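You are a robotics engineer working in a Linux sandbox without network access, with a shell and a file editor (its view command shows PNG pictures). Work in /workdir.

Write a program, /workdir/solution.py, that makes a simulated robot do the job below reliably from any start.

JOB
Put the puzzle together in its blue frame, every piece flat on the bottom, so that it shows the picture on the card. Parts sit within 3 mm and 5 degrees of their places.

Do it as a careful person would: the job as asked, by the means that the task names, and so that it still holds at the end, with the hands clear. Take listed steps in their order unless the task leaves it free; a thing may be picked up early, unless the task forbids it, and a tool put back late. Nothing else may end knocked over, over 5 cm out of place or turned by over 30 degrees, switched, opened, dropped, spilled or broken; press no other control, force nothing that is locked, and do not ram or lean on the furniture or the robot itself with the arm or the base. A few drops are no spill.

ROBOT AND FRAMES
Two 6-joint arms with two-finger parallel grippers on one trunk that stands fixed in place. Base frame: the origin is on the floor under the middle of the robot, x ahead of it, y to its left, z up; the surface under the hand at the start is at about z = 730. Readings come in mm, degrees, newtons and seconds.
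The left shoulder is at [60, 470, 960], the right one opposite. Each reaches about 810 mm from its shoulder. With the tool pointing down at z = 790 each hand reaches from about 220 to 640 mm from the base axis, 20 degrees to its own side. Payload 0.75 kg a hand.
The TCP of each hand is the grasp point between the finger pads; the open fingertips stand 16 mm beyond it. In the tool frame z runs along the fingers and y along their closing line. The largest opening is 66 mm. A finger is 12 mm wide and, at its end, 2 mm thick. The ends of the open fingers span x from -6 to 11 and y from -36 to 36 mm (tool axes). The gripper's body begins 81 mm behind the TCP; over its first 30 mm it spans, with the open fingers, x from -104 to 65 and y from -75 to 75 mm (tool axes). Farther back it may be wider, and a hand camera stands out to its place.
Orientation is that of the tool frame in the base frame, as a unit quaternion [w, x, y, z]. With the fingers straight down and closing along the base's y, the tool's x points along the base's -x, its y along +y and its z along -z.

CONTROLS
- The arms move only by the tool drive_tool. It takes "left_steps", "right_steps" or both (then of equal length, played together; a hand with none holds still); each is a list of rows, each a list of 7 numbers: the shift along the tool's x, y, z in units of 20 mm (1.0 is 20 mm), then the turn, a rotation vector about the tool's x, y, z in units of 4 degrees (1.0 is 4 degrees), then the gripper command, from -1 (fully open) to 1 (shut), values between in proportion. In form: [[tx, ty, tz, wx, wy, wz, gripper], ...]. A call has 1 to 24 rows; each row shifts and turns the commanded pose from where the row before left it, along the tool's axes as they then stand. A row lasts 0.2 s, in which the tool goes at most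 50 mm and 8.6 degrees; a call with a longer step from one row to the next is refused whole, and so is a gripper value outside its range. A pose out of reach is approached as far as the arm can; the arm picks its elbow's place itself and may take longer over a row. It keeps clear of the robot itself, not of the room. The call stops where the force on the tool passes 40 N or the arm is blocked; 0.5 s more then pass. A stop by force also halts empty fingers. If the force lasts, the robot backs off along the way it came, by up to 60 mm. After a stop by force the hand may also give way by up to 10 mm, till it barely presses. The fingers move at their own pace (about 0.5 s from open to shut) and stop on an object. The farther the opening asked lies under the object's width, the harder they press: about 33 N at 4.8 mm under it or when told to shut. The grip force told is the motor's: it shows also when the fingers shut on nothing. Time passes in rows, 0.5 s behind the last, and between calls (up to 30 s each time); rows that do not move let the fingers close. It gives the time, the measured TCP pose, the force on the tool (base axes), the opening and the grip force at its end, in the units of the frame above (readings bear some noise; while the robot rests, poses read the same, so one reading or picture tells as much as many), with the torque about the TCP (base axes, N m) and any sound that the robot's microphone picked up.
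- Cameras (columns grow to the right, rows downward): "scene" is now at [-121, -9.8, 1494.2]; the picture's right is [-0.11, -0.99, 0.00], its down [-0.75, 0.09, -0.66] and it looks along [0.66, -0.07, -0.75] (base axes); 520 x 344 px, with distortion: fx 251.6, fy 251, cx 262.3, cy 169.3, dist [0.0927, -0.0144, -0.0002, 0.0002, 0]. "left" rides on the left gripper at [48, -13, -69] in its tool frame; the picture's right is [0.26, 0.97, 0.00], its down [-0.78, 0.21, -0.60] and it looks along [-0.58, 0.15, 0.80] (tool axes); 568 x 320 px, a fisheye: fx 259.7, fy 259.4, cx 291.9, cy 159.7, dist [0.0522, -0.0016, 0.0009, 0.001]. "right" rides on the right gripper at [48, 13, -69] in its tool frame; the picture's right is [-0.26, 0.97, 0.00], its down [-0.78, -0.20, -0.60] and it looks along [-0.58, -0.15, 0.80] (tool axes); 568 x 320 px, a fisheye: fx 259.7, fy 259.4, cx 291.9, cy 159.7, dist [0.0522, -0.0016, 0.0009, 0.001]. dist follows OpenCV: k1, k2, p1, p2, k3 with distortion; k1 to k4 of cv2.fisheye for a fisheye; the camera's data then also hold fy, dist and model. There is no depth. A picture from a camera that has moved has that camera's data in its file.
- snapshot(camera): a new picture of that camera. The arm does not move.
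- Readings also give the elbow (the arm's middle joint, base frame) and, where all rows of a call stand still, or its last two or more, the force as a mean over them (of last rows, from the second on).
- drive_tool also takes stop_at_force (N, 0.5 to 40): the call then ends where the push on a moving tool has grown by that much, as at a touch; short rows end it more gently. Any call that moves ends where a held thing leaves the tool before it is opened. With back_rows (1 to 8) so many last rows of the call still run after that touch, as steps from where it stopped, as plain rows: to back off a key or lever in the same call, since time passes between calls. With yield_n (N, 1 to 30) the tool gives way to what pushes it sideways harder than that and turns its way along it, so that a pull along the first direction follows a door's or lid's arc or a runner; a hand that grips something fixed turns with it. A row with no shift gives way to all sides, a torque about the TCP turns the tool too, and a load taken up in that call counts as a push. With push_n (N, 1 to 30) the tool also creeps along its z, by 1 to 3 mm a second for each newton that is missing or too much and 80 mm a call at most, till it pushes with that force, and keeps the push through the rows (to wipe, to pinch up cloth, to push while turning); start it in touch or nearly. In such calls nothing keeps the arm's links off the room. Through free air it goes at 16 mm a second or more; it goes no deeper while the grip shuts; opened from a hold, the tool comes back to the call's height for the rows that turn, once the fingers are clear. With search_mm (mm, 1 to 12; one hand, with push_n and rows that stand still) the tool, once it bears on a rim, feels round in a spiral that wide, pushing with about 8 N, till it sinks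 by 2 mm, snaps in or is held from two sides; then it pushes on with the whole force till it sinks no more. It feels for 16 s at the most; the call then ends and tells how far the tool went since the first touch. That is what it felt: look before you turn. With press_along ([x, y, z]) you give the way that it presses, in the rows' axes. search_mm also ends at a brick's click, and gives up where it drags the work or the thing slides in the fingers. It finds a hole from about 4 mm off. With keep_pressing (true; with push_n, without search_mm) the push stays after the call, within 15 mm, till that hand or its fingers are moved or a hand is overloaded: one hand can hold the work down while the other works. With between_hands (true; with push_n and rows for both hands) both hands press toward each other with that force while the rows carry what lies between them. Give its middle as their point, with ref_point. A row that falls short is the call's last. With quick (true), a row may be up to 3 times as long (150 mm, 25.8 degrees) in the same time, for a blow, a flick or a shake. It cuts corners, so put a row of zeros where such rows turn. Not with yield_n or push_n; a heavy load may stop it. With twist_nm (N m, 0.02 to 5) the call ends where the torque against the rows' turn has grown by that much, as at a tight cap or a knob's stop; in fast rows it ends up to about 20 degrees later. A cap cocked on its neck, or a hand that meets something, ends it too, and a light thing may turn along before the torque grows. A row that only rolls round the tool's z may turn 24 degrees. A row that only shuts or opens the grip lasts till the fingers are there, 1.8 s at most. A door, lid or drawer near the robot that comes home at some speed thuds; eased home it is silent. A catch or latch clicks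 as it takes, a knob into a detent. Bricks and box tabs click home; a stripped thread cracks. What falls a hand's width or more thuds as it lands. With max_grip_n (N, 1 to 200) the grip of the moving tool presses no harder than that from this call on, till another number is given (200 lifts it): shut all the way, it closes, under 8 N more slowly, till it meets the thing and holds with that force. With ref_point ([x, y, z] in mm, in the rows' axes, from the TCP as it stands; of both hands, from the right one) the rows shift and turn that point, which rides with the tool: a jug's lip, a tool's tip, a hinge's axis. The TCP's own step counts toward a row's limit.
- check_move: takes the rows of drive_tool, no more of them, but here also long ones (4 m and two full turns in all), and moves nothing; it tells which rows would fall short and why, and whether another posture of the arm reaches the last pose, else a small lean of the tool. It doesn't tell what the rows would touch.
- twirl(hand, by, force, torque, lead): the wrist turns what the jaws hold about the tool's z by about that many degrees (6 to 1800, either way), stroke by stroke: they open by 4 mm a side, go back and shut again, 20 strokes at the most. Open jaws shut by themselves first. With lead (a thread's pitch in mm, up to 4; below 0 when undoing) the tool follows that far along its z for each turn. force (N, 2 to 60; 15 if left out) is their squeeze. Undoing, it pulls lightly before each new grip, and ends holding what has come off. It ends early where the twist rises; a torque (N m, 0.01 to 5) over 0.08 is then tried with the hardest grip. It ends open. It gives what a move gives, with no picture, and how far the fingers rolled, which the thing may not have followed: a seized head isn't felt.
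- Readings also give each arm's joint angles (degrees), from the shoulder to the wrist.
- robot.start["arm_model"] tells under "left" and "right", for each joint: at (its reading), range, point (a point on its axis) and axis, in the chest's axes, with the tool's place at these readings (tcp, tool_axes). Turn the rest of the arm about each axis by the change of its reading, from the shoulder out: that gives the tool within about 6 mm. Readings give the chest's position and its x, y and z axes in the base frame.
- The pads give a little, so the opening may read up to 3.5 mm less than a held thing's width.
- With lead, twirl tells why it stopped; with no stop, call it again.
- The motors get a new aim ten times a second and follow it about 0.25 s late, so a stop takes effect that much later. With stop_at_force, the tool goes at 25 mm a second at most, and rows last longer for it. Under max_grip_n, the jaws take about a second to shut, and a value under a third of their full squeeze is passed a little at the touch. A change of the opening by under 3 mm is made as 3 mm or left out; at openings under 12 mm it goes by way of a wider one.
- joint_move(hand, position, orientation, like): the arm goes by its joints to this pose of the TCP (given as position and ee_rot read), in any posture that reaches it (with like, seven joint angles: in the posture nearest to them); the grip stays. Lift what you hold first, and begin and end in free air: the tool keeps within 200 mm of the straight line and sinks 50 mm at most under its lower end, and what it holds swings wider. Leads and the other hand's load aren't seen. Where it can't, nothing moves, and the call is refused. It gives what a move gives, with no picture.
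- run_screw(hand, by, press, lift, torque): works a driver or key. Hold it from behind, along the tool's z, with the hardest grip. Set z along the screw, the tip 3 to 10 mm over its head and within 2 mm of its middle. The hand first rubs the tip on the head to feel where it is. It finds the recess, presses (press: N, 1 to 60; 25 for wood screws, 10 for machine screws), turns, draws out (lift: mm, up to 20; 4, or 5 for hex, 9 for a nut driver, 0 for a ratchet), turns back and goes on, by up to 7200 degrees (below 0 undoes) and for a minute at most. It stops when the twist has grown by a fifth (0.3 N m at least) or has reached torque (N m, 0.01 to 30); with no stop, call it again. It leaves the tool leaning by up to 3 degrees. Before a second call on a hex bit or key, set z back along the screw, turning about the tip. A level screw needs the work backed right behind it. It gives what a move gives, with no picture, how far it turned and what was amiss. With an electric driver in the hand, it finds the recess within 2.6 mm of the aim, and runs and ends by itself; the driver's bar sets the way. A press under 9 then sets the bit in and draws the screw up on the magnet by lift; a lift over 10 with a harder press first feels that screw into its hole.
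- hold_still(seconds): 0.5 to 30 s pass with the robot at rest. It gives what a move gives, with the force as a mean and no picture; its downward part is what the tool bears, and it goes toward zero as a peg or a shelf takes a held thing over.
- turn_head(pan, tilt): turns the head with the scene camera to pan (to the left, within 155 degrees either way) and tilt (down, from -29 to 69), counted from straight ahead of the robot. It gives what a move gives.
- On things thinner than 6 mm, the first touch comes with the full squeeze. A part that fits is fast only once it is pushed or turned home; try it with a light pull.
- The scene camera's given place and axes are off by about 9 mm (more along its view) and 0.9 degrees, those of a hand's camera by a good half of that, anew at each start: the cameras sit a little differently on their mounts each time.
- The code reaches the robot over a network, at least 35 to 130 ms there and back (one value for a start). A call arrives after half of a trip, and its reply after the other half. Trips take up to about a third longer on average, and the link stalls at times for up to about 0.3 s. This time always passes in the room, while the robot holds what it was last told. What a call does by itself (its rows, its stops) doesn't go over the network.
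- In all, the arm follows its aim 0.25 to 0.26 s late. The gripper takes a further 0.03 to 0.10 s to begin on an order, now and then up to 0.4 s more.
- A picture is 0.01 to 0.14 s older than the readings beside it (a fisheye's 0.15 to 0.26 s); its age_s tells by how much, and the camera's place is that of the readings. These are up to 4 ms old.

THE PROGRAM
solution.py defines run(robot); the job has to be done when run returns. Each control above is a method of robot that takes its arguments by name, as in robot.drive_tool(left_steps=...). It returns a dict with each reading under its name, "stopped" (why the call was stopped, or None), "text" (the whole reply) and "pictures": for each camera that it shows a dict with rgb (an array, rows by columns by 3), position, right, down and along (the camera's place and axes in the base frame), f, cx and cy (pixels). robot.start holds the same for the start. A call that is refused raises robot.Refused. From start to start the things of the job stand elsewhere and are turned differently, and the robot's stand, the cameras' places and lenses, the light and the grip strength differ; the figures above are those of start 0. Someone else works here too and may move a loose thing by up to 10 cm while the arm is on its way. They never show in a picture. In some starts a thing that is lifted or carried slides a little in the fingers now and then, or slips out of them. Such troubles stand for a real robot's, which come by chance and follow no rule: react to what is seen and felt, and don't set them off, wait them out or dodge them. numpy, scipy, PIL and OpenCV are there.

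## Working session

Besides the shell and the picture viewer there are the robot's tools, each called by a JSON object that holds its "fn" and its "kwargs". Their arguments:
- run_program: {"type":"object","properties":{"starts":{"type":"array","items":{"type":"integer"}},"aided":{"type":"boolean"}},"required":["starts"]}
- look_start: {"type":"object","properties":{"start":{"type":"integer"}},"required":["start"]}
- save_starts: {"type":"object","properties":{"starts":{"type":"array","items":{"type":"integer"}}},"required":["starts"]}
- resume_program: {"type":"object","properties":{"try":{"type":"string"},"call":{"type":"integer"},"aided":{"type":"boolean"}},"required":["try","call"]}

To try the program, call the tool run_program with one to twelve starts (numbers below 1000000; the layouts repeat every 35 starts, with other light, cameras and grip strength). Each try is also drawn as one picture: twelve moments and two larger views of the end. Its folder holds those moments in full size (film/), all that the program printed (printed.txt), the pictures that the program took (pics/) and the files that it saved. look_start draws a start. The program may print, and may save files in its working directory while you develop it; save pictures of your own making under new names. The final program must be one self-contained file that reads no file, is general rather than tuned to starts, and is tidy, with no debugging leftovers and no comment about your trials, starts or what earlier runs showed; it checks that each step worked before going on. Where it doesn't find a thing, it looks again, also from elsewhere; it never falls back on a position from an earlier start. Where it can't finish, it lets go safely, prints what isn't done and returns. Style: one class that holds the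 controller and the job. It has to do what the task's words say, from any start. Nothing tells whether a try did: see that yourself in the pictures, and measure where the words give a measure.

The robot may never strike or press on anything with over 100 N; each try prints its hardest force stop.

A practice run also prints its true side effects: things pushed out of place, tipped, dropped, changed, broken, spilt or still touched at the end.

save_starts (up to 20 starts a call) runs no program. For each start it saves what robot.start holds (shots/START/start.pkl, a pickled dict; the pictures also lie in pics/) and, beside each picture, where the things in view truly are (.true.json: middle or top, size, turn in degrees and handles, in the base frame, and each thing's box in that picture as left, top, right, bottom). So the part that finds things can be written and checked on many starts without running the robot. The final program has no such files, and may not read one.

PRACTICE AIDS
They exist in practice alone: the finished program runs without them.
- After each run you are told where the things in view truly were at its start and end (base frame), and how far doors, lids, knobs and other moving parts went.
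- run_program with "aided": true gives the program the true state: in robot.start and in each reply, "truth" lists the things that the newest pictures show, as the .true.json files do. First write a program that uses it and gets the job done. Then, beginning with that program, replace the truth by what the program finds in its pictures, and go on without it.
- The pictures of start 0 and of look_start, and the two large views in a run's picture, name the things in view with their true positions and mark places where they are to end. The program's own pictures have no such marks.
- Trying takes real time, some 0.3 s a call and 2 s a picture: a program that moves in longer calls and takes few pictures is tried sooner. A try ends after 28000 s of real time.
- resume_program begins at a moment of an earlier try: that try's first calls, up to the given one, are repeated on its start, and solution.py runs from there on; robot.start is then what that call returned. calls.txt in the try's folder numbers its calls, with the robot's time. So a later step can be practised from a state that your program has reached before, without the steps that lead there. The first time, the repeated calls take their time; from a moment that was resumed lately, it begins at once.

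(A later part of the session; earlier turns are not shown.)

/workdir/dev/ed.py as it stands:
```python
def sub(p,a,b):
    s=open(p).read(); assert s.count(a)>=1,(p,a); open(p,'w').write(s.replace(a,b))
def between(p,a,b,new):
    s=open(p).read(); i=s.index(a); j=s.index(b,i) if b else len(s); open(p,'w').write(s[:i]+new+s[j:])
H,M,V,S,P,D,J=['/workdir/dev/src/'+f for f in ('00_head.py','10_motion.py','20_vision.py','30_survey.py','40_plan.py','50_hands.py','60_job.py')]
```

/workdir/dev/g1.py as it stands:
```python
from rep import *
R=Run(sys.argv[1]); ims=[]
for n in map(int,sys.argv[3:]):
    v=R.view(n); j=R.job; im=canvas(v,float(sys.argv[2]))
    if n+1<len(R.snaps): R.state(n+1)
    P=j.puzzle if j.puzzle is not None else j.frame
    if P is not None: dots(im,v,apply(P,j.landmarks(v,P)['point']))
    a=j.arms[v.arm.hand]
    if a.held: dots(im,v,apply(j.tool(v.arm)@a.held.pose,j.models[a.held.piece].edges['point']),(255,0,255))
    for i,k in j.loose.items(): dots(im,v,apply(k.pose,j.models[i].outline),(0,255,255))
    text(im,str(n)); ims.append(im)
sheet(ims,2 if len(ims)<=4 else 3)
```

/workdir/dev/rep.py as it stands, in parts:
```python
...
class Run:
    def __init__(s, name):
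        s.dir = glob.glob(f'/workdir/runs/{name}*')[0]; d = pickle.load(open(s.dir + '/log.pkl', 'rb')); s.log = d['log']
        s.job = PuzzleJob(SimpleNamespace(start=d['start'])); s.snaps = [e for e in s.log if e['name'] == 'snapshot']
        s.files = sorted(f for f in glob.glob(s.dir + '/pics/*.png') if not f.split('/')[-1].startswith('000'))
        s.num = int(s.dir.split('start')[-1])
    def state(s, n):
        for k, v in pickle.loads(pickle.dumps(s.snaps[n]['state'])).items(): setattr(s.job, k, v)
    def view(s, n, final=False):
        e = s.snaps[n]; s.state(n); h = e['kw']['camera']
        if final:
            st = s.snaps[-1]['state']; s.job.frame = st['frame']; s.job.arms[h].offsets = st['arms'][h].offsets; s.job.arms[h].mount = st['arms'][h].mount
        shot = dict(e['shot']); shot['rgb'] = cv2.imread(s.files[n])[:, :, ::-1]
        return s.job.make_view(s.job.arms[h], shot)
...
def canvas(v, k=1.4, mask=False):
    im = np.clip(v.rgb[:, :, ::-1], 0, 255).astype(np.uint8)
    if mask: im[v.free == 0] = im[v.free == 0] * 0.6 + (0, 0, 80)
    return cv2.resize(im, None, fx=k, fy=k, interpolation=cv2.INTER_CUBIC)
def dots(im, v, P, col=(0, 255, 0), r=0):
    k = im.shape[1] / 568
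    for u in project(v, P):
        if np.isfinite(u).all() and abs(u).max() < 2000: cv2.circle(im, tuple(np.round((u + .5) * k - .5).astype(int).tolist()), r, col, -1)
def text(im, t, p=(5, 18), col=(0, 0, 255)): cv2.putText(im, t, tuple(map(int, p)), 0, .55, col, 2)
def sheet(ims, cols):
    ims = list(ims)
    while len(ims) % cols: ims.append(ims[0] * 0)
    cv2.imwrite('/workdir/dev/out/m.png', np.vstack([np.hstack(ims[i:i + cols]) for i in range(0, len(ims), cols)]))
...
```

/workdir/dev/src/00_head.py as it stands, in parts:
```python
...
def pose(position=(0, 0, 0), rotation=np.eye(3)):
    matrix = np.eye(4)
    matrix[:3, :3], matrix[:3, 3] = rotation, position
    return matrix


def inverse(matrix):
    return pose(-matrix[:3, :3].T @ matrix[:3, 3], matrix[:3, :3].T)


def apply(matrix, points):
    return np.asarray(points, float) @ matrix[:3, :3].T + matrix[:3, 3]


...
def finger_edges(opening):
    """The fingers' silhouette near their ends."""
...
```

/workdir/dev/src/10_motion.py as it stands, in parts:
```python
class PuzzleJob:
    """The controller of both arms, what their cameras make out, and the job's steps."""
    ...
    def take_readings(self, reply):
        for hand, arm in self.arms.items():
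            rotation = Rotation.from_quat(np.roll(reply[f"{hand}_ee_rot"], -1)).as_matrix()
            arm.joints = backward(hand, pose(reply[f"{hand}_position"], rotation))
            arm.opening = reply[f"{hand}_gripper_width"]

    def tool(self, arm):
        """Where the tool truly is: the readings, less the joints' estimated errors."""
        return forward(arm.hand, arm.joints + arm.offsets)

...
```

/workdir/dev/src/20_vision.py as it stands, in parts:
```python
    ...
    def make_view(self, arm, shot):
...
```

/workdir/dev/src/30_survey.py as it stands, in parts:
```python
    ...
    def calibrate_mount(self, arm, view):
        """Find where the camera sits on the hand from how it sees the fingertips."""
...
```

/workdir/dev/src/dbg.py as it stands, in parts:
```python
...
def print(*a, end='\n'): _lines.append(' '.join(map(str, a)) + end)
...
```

```bash
cd /workdir/runs; for d in 018_start0 018_start2; do ls -l --time-style=full-iso $d/pics | awk '{print $7}' | sort | sed -n '2p;$p'; done; grep -n -E "^(2[0-9][0-9]|3[0-4][0-9])\.[0-9] |snap" 018_start0/notes.txt | awk '/206.1 ==/{f=1} f{print}' | grep -v -E "held|pick " | cut -c1-110 | head -64
```

```text
00:00:00.000000000
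00:00:00.000000000
00:00:00.000000000
00:00:00.000000000
230:206.1 == piece 4 right [0. 1.] 10.0 False [328.88 -32.99 756.38]
231:   snap 78 call 189
232:   snap 79 call 191
234:   snap 80 call 193
236:   snap 81 call 195
238:216.4 shut 44.9 46.2
239:   snap 82 call 198
241:   snap 83 call 201
243:224.4 frame [-0.97  0.54  0.78 -0.14  0.1   0.  ] 0.35 150
244:   snap 84 call 203
246:225.9 frame [-0.27  0.14  0.17  0.22  0.03  0.02] 0.34 146
247:225.9   at [-2.47  0.35 28.03  0.02  0.35  0.45] goal [-0.7   0.17 25.    0.14]
248:   snap 85 call 205
250:227.3 frame [ 0.22 -0.38  0.04  0.05  0.15  0.04] 0.33 143
251:227.3   at [-0.04 -0.7  20.19  0.22  0.08  0.54] goal [ 0.49 -1.25 19.    0.15]
252:   snap 86 call 207
254:230.7 frame [ 0.2  -0.14  0.19  0.08 -0.06 -0.09] 0.32 136
255:230.7   at [-1.11  0.26 10.27 -0.18  0.12  0.3 ] goal [-1.71  1.06 11.    0.22]
256:230.7 SWEEP 1.5 10.14 10.4
257:   snap 87 call 209
259:231.8 frame [ 0.47 -0.68 -0.43  0.02  0.12 -0.07] 0.31 133
260:231.8   at [-0.17 -0.21  9.02 -0.29 -0.09  0.13] goal [0.8 0.  9.8 0. ]
261:   snap 88 call 211
263:233.6 frame [-0.15 -0.06  0.61  0.42  0.06 -0.16] 0.29 124
264:233.6 INSERT FAILED
265:   snap 89 call 213
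267:   snap 90 call 216
269:   snap 91 call 221
270:242.4 == piece 4 right [0. 1.] 0.0 False [373.99 -36.41 756.51]
271:   snap 92 call 225
272:   snap 93 call 227
274:   snap 94 call 229
276:   snap 95 call 231
278:250.9 shut 44.9 46.2
279:   snap 96 call 234
281:   snap 97 call 236
283:254.3 frame [ 0.34 -1.89  1.7   1.79  0.97 -0.75] 0.29 126
284:   snap 98 call 238
286:256.6 RELOCATED 3.0 0.39 0.55
287:   snap 99 call 240
289:259.3 frame [-2.47 -1.34  3.22  1.88  0.52 -1.2 ] 0.26 112
290:   snap 100 call 242
292:261.7 RELOCATED -0.02 -0.34 0.01
293:   snap 101 call 244
295:264.4 frame [-2.33 -1.12  3.19  1.87  0.49 -1.28] 0.27 117
296:   snap 102 call 246
298:266.7 RELOCATED 0.03 0.0 -0.05
299:266.7 INSERT FAILED
300:   snap 103 call 248
302:   snap 104 call 251
304:   snap 105 call 256
305:276.0 == piece 4 right [0. 1.] 18.0 False [358.32 -38.12 756.1 ]
306:   snap 106 call 260
307:   snap 107 call 262
309:   snap 108 call 264
311:   snap 109 call 266
313:   snap 110 call 268
315:286.4 shut 44.9 46.2
316:   snap 111 call 271
318:   snap 112 call 273
320:289.9 frame [-3.56  0.02  1.46  0.5   0.5  -0.75] 0.39 167
321:   snap 113 call 275
323:291.1 frame [ 0.16 -0.33 -0.02  0.11 -0.04 -0.03] 0.32 135
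324:291.1   at [-2.53 -1.42 31.19  0.22  0.77  0.75] goal [ 0.96 -1.37 25.    0.68]
```

View /workdir/runs/018_start0/film.png

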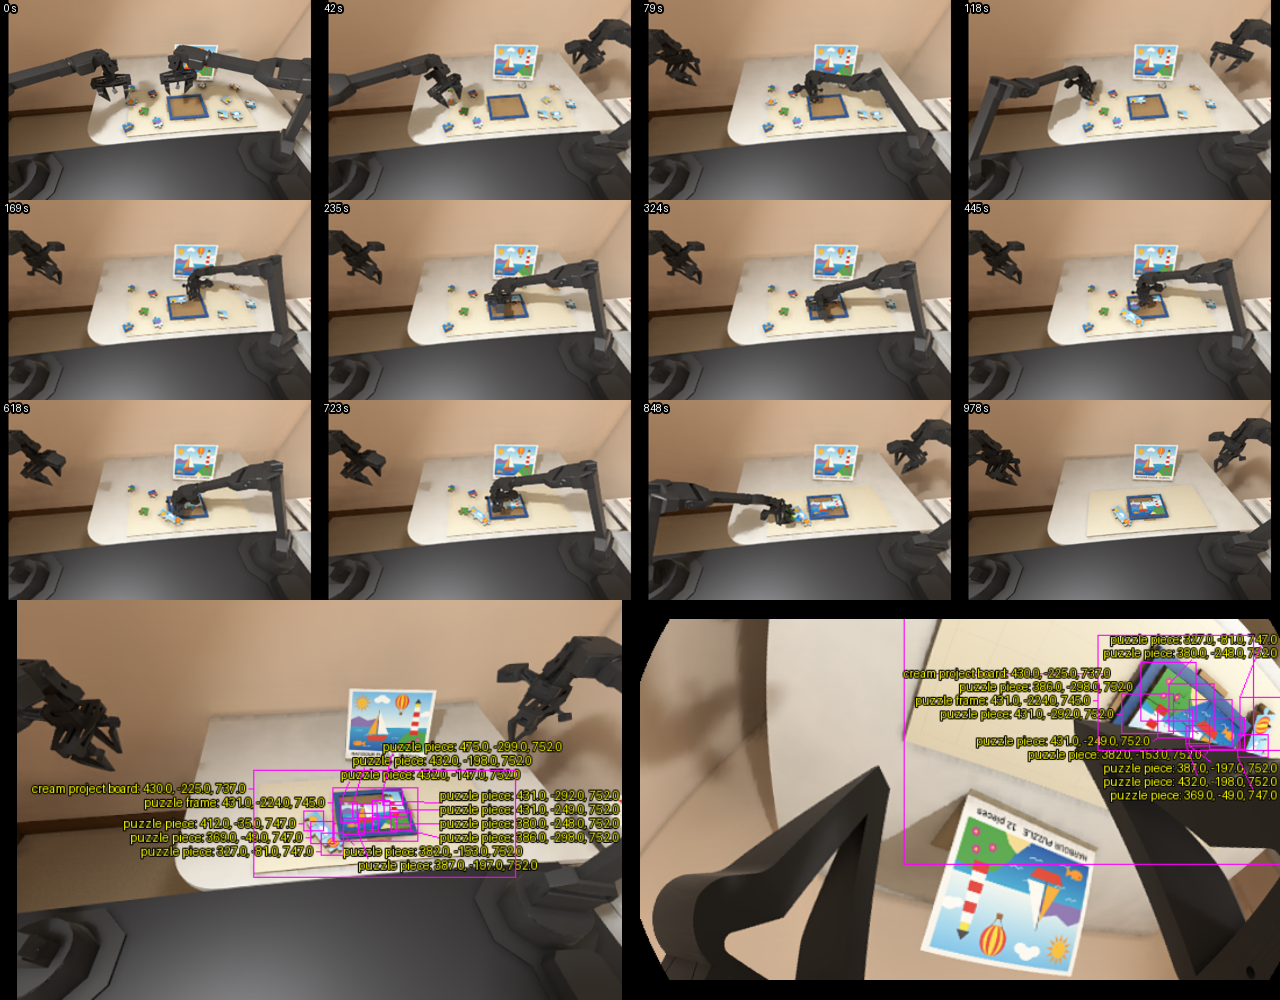

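```bash
cd /workdir/dev; rm -f out/m.png; python g1.py 018_start0 1.0 83 88 89 97 113 119 125 130 137; grep -E "^(29[0-9]|3[0-9][0-9])\.[0-9] " ../runs/018_start0/notes.txt | grep -v -E "held|pick |shut" | cut -c1-100 | sed -n '4,26p'
```

```text
292.6   at [ 2.01 -3.85 18.14 -0.39 -0.19  1.26] goal [ 2.31 -3.84 19.    1.08]
295.6 frame [-0.45 -0.03 -0.29 -0.18 -0.11  0.04] 0.38 163
295.6   at [ 1.25 -2.29 14.08  0.36  0.23  1.16] goal [ 0.63 -2.05 11.    1.2 ]
295.6 SWEEP 1.5 13.81 14.36
296.8 frame [-0.42  0.03 -0.1  -0.21 -0.11  0.13] 0.38 164
296.8   at [ 0.2  -0.92 13.79  1.52  0.56  0.07] goal [0.8 0.  9.8 0. ]
299.1 frame [-0.06  1.47  0.43 -0.61 -0.3   0.25] 0.32 135
299.1   at [-0.15  0.27  8.36 14.15  0.88 -0.09] goal [0.8 0.  2.3 0. ]
299.1 RIM -1.37 18.11 0.0
300.8 frame [ 0.21  0.09  0.38  0.19 -0.13 -0.07] 0.32 137
300.8   at [ 0.29  0.05 13.02  3.59  0.34  0.19] goal [1.2 0.  9.8 0. ]
303.0 frame [-0.17  0.3  -0.52 -0.12 -0.07  0.11] 0.31 134
303.0   at [ 0.    1.43  8.66 14.32  0.41  0.16] goal [1.2 0.  2.3 0. ]
303.0 RIM -1.16 18.49 0.0
304.8 frame [ 0.13  0.37  0.06 -0.03  0.07 -0.07] 0.31 134
304.8   at [ 0.48  0.35 12.75  5.17  0.54  0.68] goal [1.8 0.  9.8 0. ]
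307.0 frame [-0.23  0.06 -0.4   0.04  0.15 -0.05] 0.32 136
307.0   at [ 0.17  1.52  8.95 14.56 -0.29  0.85] goal [1.8 0.  2.3 0. ]
307.0 RIM -0.99 18.88 0.0
308.8 frame [ 0.05 -0.37  0.06  0.17  0.07 -0.2 ] 0.41 176
308.8   at [-0.27  0.39 12.37  5.87  0.14  0.44] goal [2.4 0.  9.8 0. ]
310.9 frame [-0.76  0.57 -0.26 -0.23 -0.07  0.07] 0.48 204
310.9   at [ 0.12  2.29  9.29 14.46  0.12  0.87] goal [2.4 0.  2.3 0. ]
```

View /workdir/dev/out/m.png

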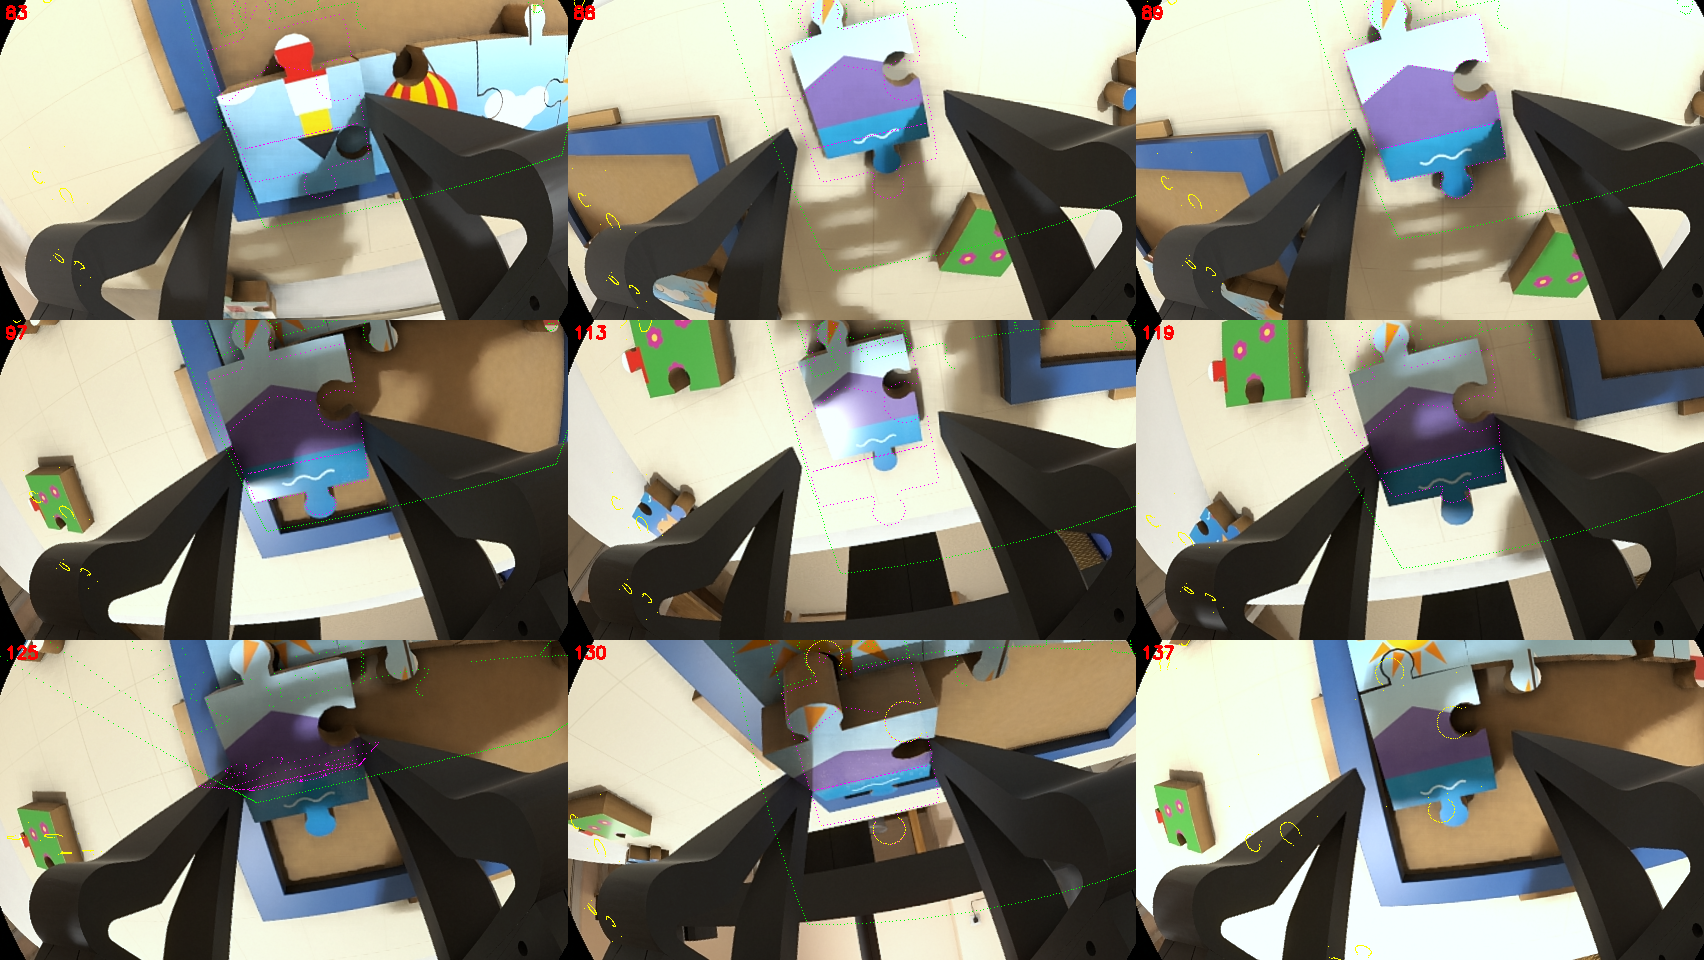

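```bash
cd /workdir/runs/018_start0; ls; ls pics/*.png | wc -l; ls pics/*.png | sed -n '1,8p;80,90p;$p' | tr '\n' ' '; grep -c snap notes.txt; head -12 calls.txt | cut -c1-150; tail -3 calls.txt | cut -c1-150; du -sh . ; df -h /workdir | tail -1; ls ../017_start0/pics/*.png | wc -l
```

```text
calls.txt
film
film.png
log.pkl
notes.txt
pics
printed.txt
solution.py
417
pics/000_left.png pics/000_right.png pics/000_scene.png pics/006_right.png pics/008_right.png pics/011_right.png pics/015_right.png pics/018_right.png pics/192_right.png pics/194_right.png pics/196_right.png pics/198_right.png pics/200_right.png pics/202_right.png pics/205_right.png pics/207_right.png pics/209_right.png pics/212_right.png pics/216_right.png pics/999_right.png 414
1 1.2 s drive_tool
2 2.2 s drive_tool
3 4.8 s drive_tool
4 7.0 s drive_tool
5 7.0 s snapshot
6 11.5 s drive_tool
7 11.6 s snapshot
8 15.6 s drive_tool
9 15.6 s snapshot
10 21.2 s drive_tool
11 25.0 s drive_tool
12 25.1 s snapshot
964 975.0 s drive_tool
965 975.1 s snapshot
966 978.4 s drive_tool
103M	.
/dev/vda        252G  2.3G   79G   3% /
159
```

```bash
cd /workdir/dev; python - <<'E'
from ed import *
sub('rep.py',"s.files = sorted(f for f in glob.glob(s.dir + '/pics/*.png') if not f.split('/')[-1].startswith('000'))","s.files = sorted((f for f in glob.glob(s.dir + '/pics/*.png') if not f.split('/')[-1].startswith('000')), key=lambda f: int(f.split('/')[-1].split('_')[0]))")
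sub('g1.py',"    if n+1<len(R.snaps): R.state(n+1)\n","    if n+1<len(R.snaps): R.state(n+1)\n")
E
rm -f out/m.png; python g1.py 018_start0 1.0 83 88 89 97 113 117 119 130 137
```

```text
(no output)
```

View /workdir/dev/out/m.png

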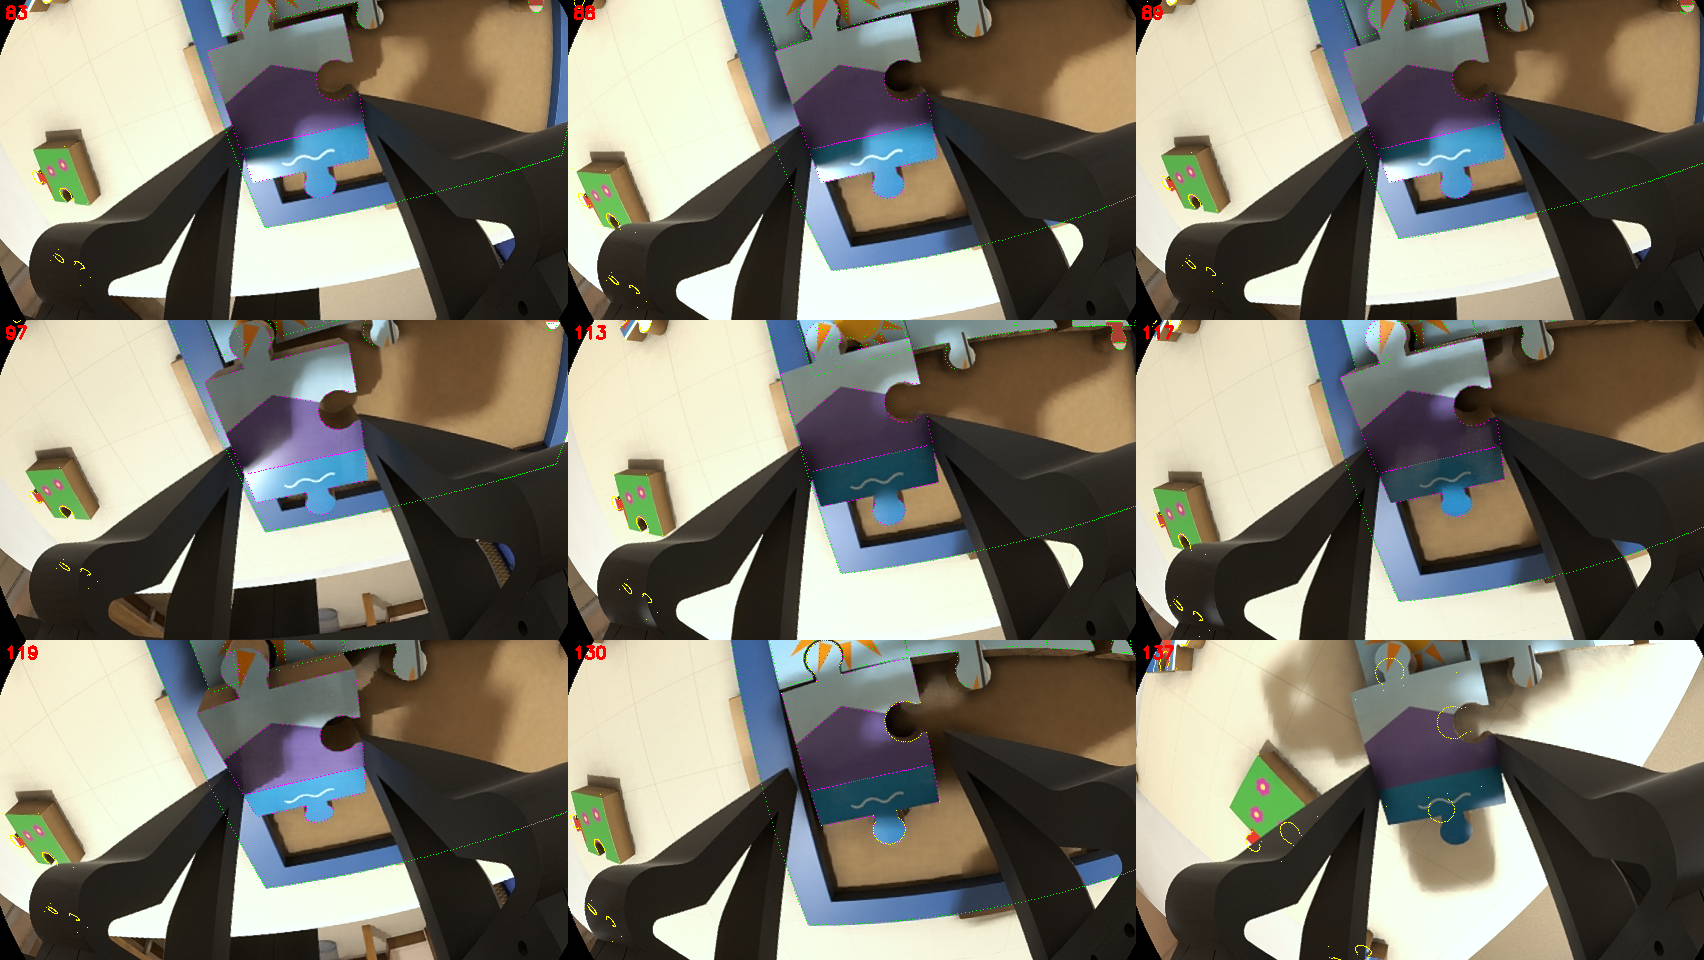

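```bash
cd /workdir/dev; awk '/111.2 ==/{f=1} f{print}' ../runs/018_start2/notes.txt | head -30 | cut -c1-110;  awk '/862.6 ==/{f=1} f{print}' ../runs/018_start2/notes.txt | head -12 | cut -c1-110; grep shut ../runs/018_start*/notes.txt | awk '{printf "%.1f ", $3-$4}'; awk '/649.3 ==/{f=1} f{print}' ../runs/018_start2/notes.txt | head -60 | grep -v -E "held|pick |frame"| cut -c1-110
```

```text
111.2 == piece 10 left [-1. -0.] 10.0 True [354.26 275.6  758.23]
   snap 32 call 86
   snap 33 call 88
122.0 pick 15.0 [ 0.7   0.95 15.88 -0.01  0.25 -0.05] 0.94
   snap 34 call 90
123.4 pick 0.0 [ 1.31  0.88  1.24 -0.09  0.05 -0.26] 0.95
   snap 35 call 92
124.5 pick 0.0 [ 0.72 -0.15 -0.1   0.09 -0.07 -0.04] 0.94
125.9 shut 41.1 48.2
125.9 GIVE UP 10
128.7 == piece 10 left [-1. -0.] 0.0 True [349.32 276.65 751.84]
   snap 36 call 100
   snap 37 call 102
133.9 pick 15.0 [ 0.44  1.23 15.94 -0.07 -0.01  0.07] 0.95
   snap 38 call 104
135.2 pick 0.0 [ 0.36  0.17  0.15 -0.21 -0.03 -0.1 ] 0.95
136.6 shut 41.0 48.2
136.6 GIVE UP 10
139.4 == piece 10 left [1. 0.] 10.0 True [340.71 284.99 751.76]
   snap 39 call 112
   snap 40 call 114
149.9 pick 15.0 [-0.09  0.29 15.97 -0.02 -0.13  0.34] 0.95
   snap 41 call 116
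151.2 pick 0.0 [ 0.1  -1.88  0.39 -0.2  -0.1   0.28] 0.94
152.6 shut 41.0 48.2
152.6 GIVE UP 10
155.4 == piece 10 left [-1. -0.] 18.0 True [343.21 285.93 751.73]
   snap 42 call 125
   snap 43 call 127
166.1 pick 15.0 [-0.6   1.51 16.84  0.11  0.44 -0.14] 0.95
862.6 == piece 0 left [-1. -0.] 10.0 True [271.56 158.58 762.74]
   snap 256 call 750
   snap 257 call 752
868.8 pick 15.0 [ 1.81  1.91 16.42  0.3   0.14 -0.28] 1.0
   snap 258 call 754
870.3 pick 0.0 [ 1.04  1.11  0.86  0.26 -0.19  0.13] 0.99
871.6 shut 40.0 47.2
871.6 GIVE UP 0
874.5 == piece 0 left [-1. -0.] 18.0 True [272.48 158.29 760.65]
   snap 259 call 762
   snap 260 call 764
879.6 pick 15.0 [ 0.9   1.21 15.94  0.25  0.1  -0.08] 1.0
-1.2 -1.1 -1.2 -1.2 -1.3 -1.3 -1.3 -1.3 -1.1 -1.1 -1.1 -1.2 -1.2 -1.2 -1.2 -1.2 -1.2 -1.1 -1.1 -1.0 -1.2 -1.2 -1.3 -0.9 -1.0 -7.1 -7.2 -7.2 -7.1 -7.2 -7.2 -7.2 -7.2 -7.2 -6.7 -7.2 -7.2 -7.2 -7.2 -7.2 -7.2 -1.1 -7.2 -7.2 -7.2 -7.2 -7.2 -7.2 -7.2 -7.2 -4.2 -7.2 -1.1 -0.9 -1.1 -1.0 -1.0 -1.0 -1.0 -1.0 -1.0 -7.2 -7.2 -7.2 -6.6 -6.6 -6.6 649.3 == piece 5 right [-1. -0.] 10.0 False [ 486.42 -456.77  758.92]
   snap 179 call 557
   snap 180 call 559
   snap 181 call 561
   snap 182 call 563
   snap 183 call 565
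661.9 shut 51.2 52.2
   snap 184 call 568
   snap 185 call 570
   snap 186 call 572
668.0   at [ 0.91  1.82 26.45  0.65 -0.15 -0.62] goal [ 0.55 -0.68 25.   -0.44]
   snap 187 call 574
669.4   at [ 1.38 -1.4  19.47  0.18  0.11 -0.32] goal [ 1.95 -1.92 19.   -0.51]
   snap 188 call 576
672.8   at [ 0.2   0.57 12.58  0.   -0.13 -0.75] goal [-0.48  0.34 11.   -0.51]
672.8 SWEEP 1.5 12.49 12.67
   snap 189 call 578
674.4   at [ 0.34 -0.02  7.23  0.09  0.15 -0.02] goal [0.   0.   5.76 0.  ]
674.4 LOWER 0.35 7.12 7.35 6.06
   snap 190 call 580
675.6   at [ 0.51 -0.85  6.13 -0.31 -0.18  0.09] goal [0.   0.   5.76 0.  ]
675.6 LOWER 0.91 5.9 6.35 6.06
   snap 191 call 583
678.3 SEAT 5 [0.99 0.08 3.48 2.62 1.89 1.14] 0.8 5.54
678.3 PRESS 5
   snap 192 call 587
   snap 193 call 593
695.2 SEAT 5 [ 0.18  0.9  -0.33  0.99  1.28  0.89] 0.61 0.71
695.2 == piece 6 right [0. 1.] 10.0 False [ 340.19 -577.93  751.66]
   snap 194 call 598
   snap 195 call 600
   snap 196 call 602
705.2 shut 46.2 47.2
   snap 197 call 605
   snap 198 call 608
```

```bash
cd /workdir/dev; cat > g3.py <<'E'
from rep import *
R=Run(sys.argv[1]); ims=[]
for n in map(int,sys.argv[2:]):
    v=R.view(n); j=R.job; a=v.arm; im=canvas(v,1.5)
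    print(n,a.hand,getattr(a,'mounted',None),a.mount[:3,3],a.offsets,a.opening)
    dots(im,v,apply(j.tool(a),finger_edges(a.opening)['point']),(0,255,0),1)
    for i,k in j.loose.items(): dots(im,v,apply(k.pose,j.models[i].outline),(0,255,255))
    text(im,str(n)); ims.append(im)
sheet(ims,2)
E
rm -f out/m.png; python g3.py 018_start2 1 6 35 38
```

```text
1 right True [ 35.2  11.4 -63.4] [ 0.1  -0.02 -0.02 -1.83 -0.09 -0.42] 66.0
6 left False [ 47.15 -12.29 -69.76] [-1.17  1.09  0.33  2.78 -1.91 -0.6 ] 66.0
35 left False [ 47.15 -12.29 -69.76] [-1.27  1.7  -1.76  3.08  0.11 -0.97] 61.0
38 left False [ 47.15 -12.29 -69.76] [-1.27  1.7  -1.76  3.08  0.11 -0.97] 61.0
```

View /workdir/dev/out/m.png

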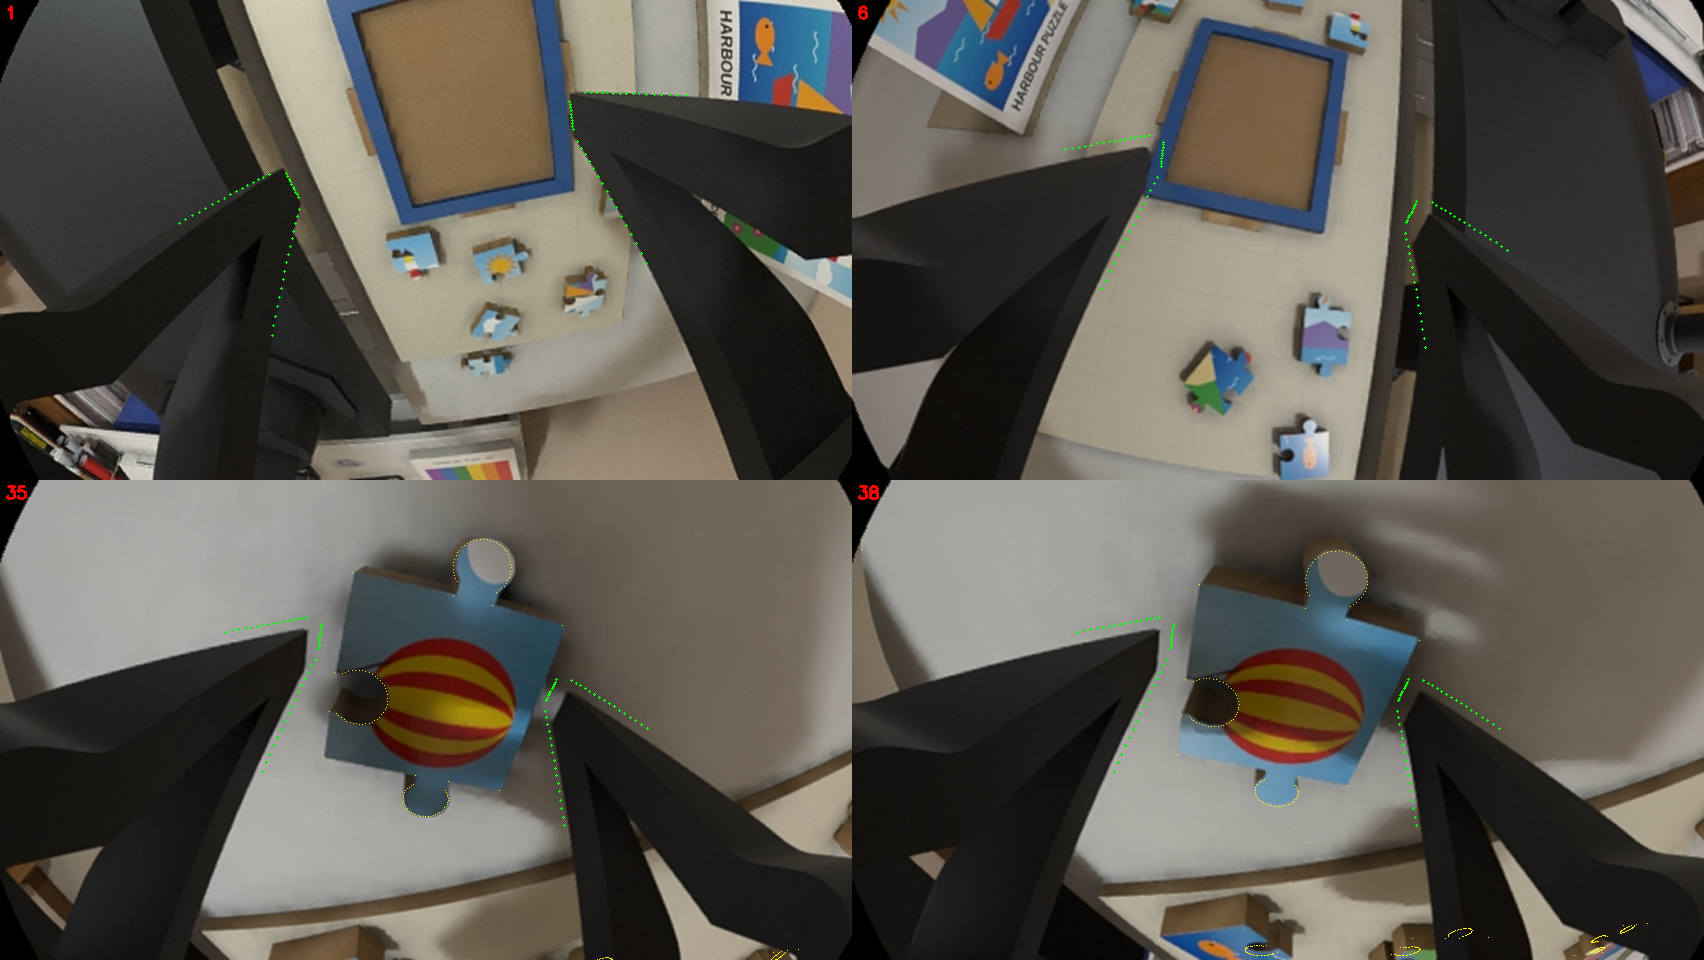

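```bash
cd /workdir/dev; cat > g4.py <<'E'
from rep import *
out=[]
for s in range(35):
    st=pickle.load(open(f'../shots/{s}/start.pkl','rb'))
    if s==0: j=PuzzleJob(SimpleNamespace(start=st))
    j.take_readings(st)
    for h,a in j.arms.items():
        shot=st['pictures'][h]; a.tints=[]
        a.mount=inverse(j.tool(a))@pose(shot['position'],Rotation.from_matrix(np.array([shot['right'],shot['down'],shot['along']]).T).as_matrix()); m0=a.mount.copy()
        fits=[]; of=j.fit
        j.fit=lambda *x,**k:(fits.append(of(*x,**k)),fits[-1])[1]
        j.calibrate_mount(a,j.make_view(a,shot)); del j.fit
        out.append(f"{s}{h[0]} {fits[-1].support:.2f}")
print(' '.join(out))
E
python g4.py
```

```text
0l 0.96 0r 0.90 1l 1.00 1r 0.98 2l 0.89 2r 0.99 3l 0.96 3r 1.00 4l 0.95 4r 0.95 5l 0.92 5r 1.00 6l 0.93 6r 1.00 7l 0.93 7r 0.99 8l 0.99 8r 0.98 9l 1.00 9r 0.92 10l 0.99 10r 0.99 11l 0.89 11r 0.96 12l 0.96 12r 0.99 13l 0.87 13r 0.99 14l 0.83 14r 0.56 15l 0.92 15r 1.00 16l 0.95 16r 0.99 17l 0.83 17r 1.00 18l 0.99 18r 0.98 19l 0.96 19r 0.99 20l 0.93 20r 0.96 21l 0.93 21r 0.96 22l 0.95 22r 0.96 23l 0.95 23r 1.00 24l 0.95 24r 1.00 25l 1.00 25r 1.00 26l 0.96 26r 0.94 27l 1.00 27r 0.95 28l 0.94 28r 0.92 29l 0.89 29r 0.95 30l 0.93 30r 0.98 31l 1.00 31r 0.99 32l 0.96 32r 0.98 33l 0.96 33r 0.63 34l 0.98 34r 0.96
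```

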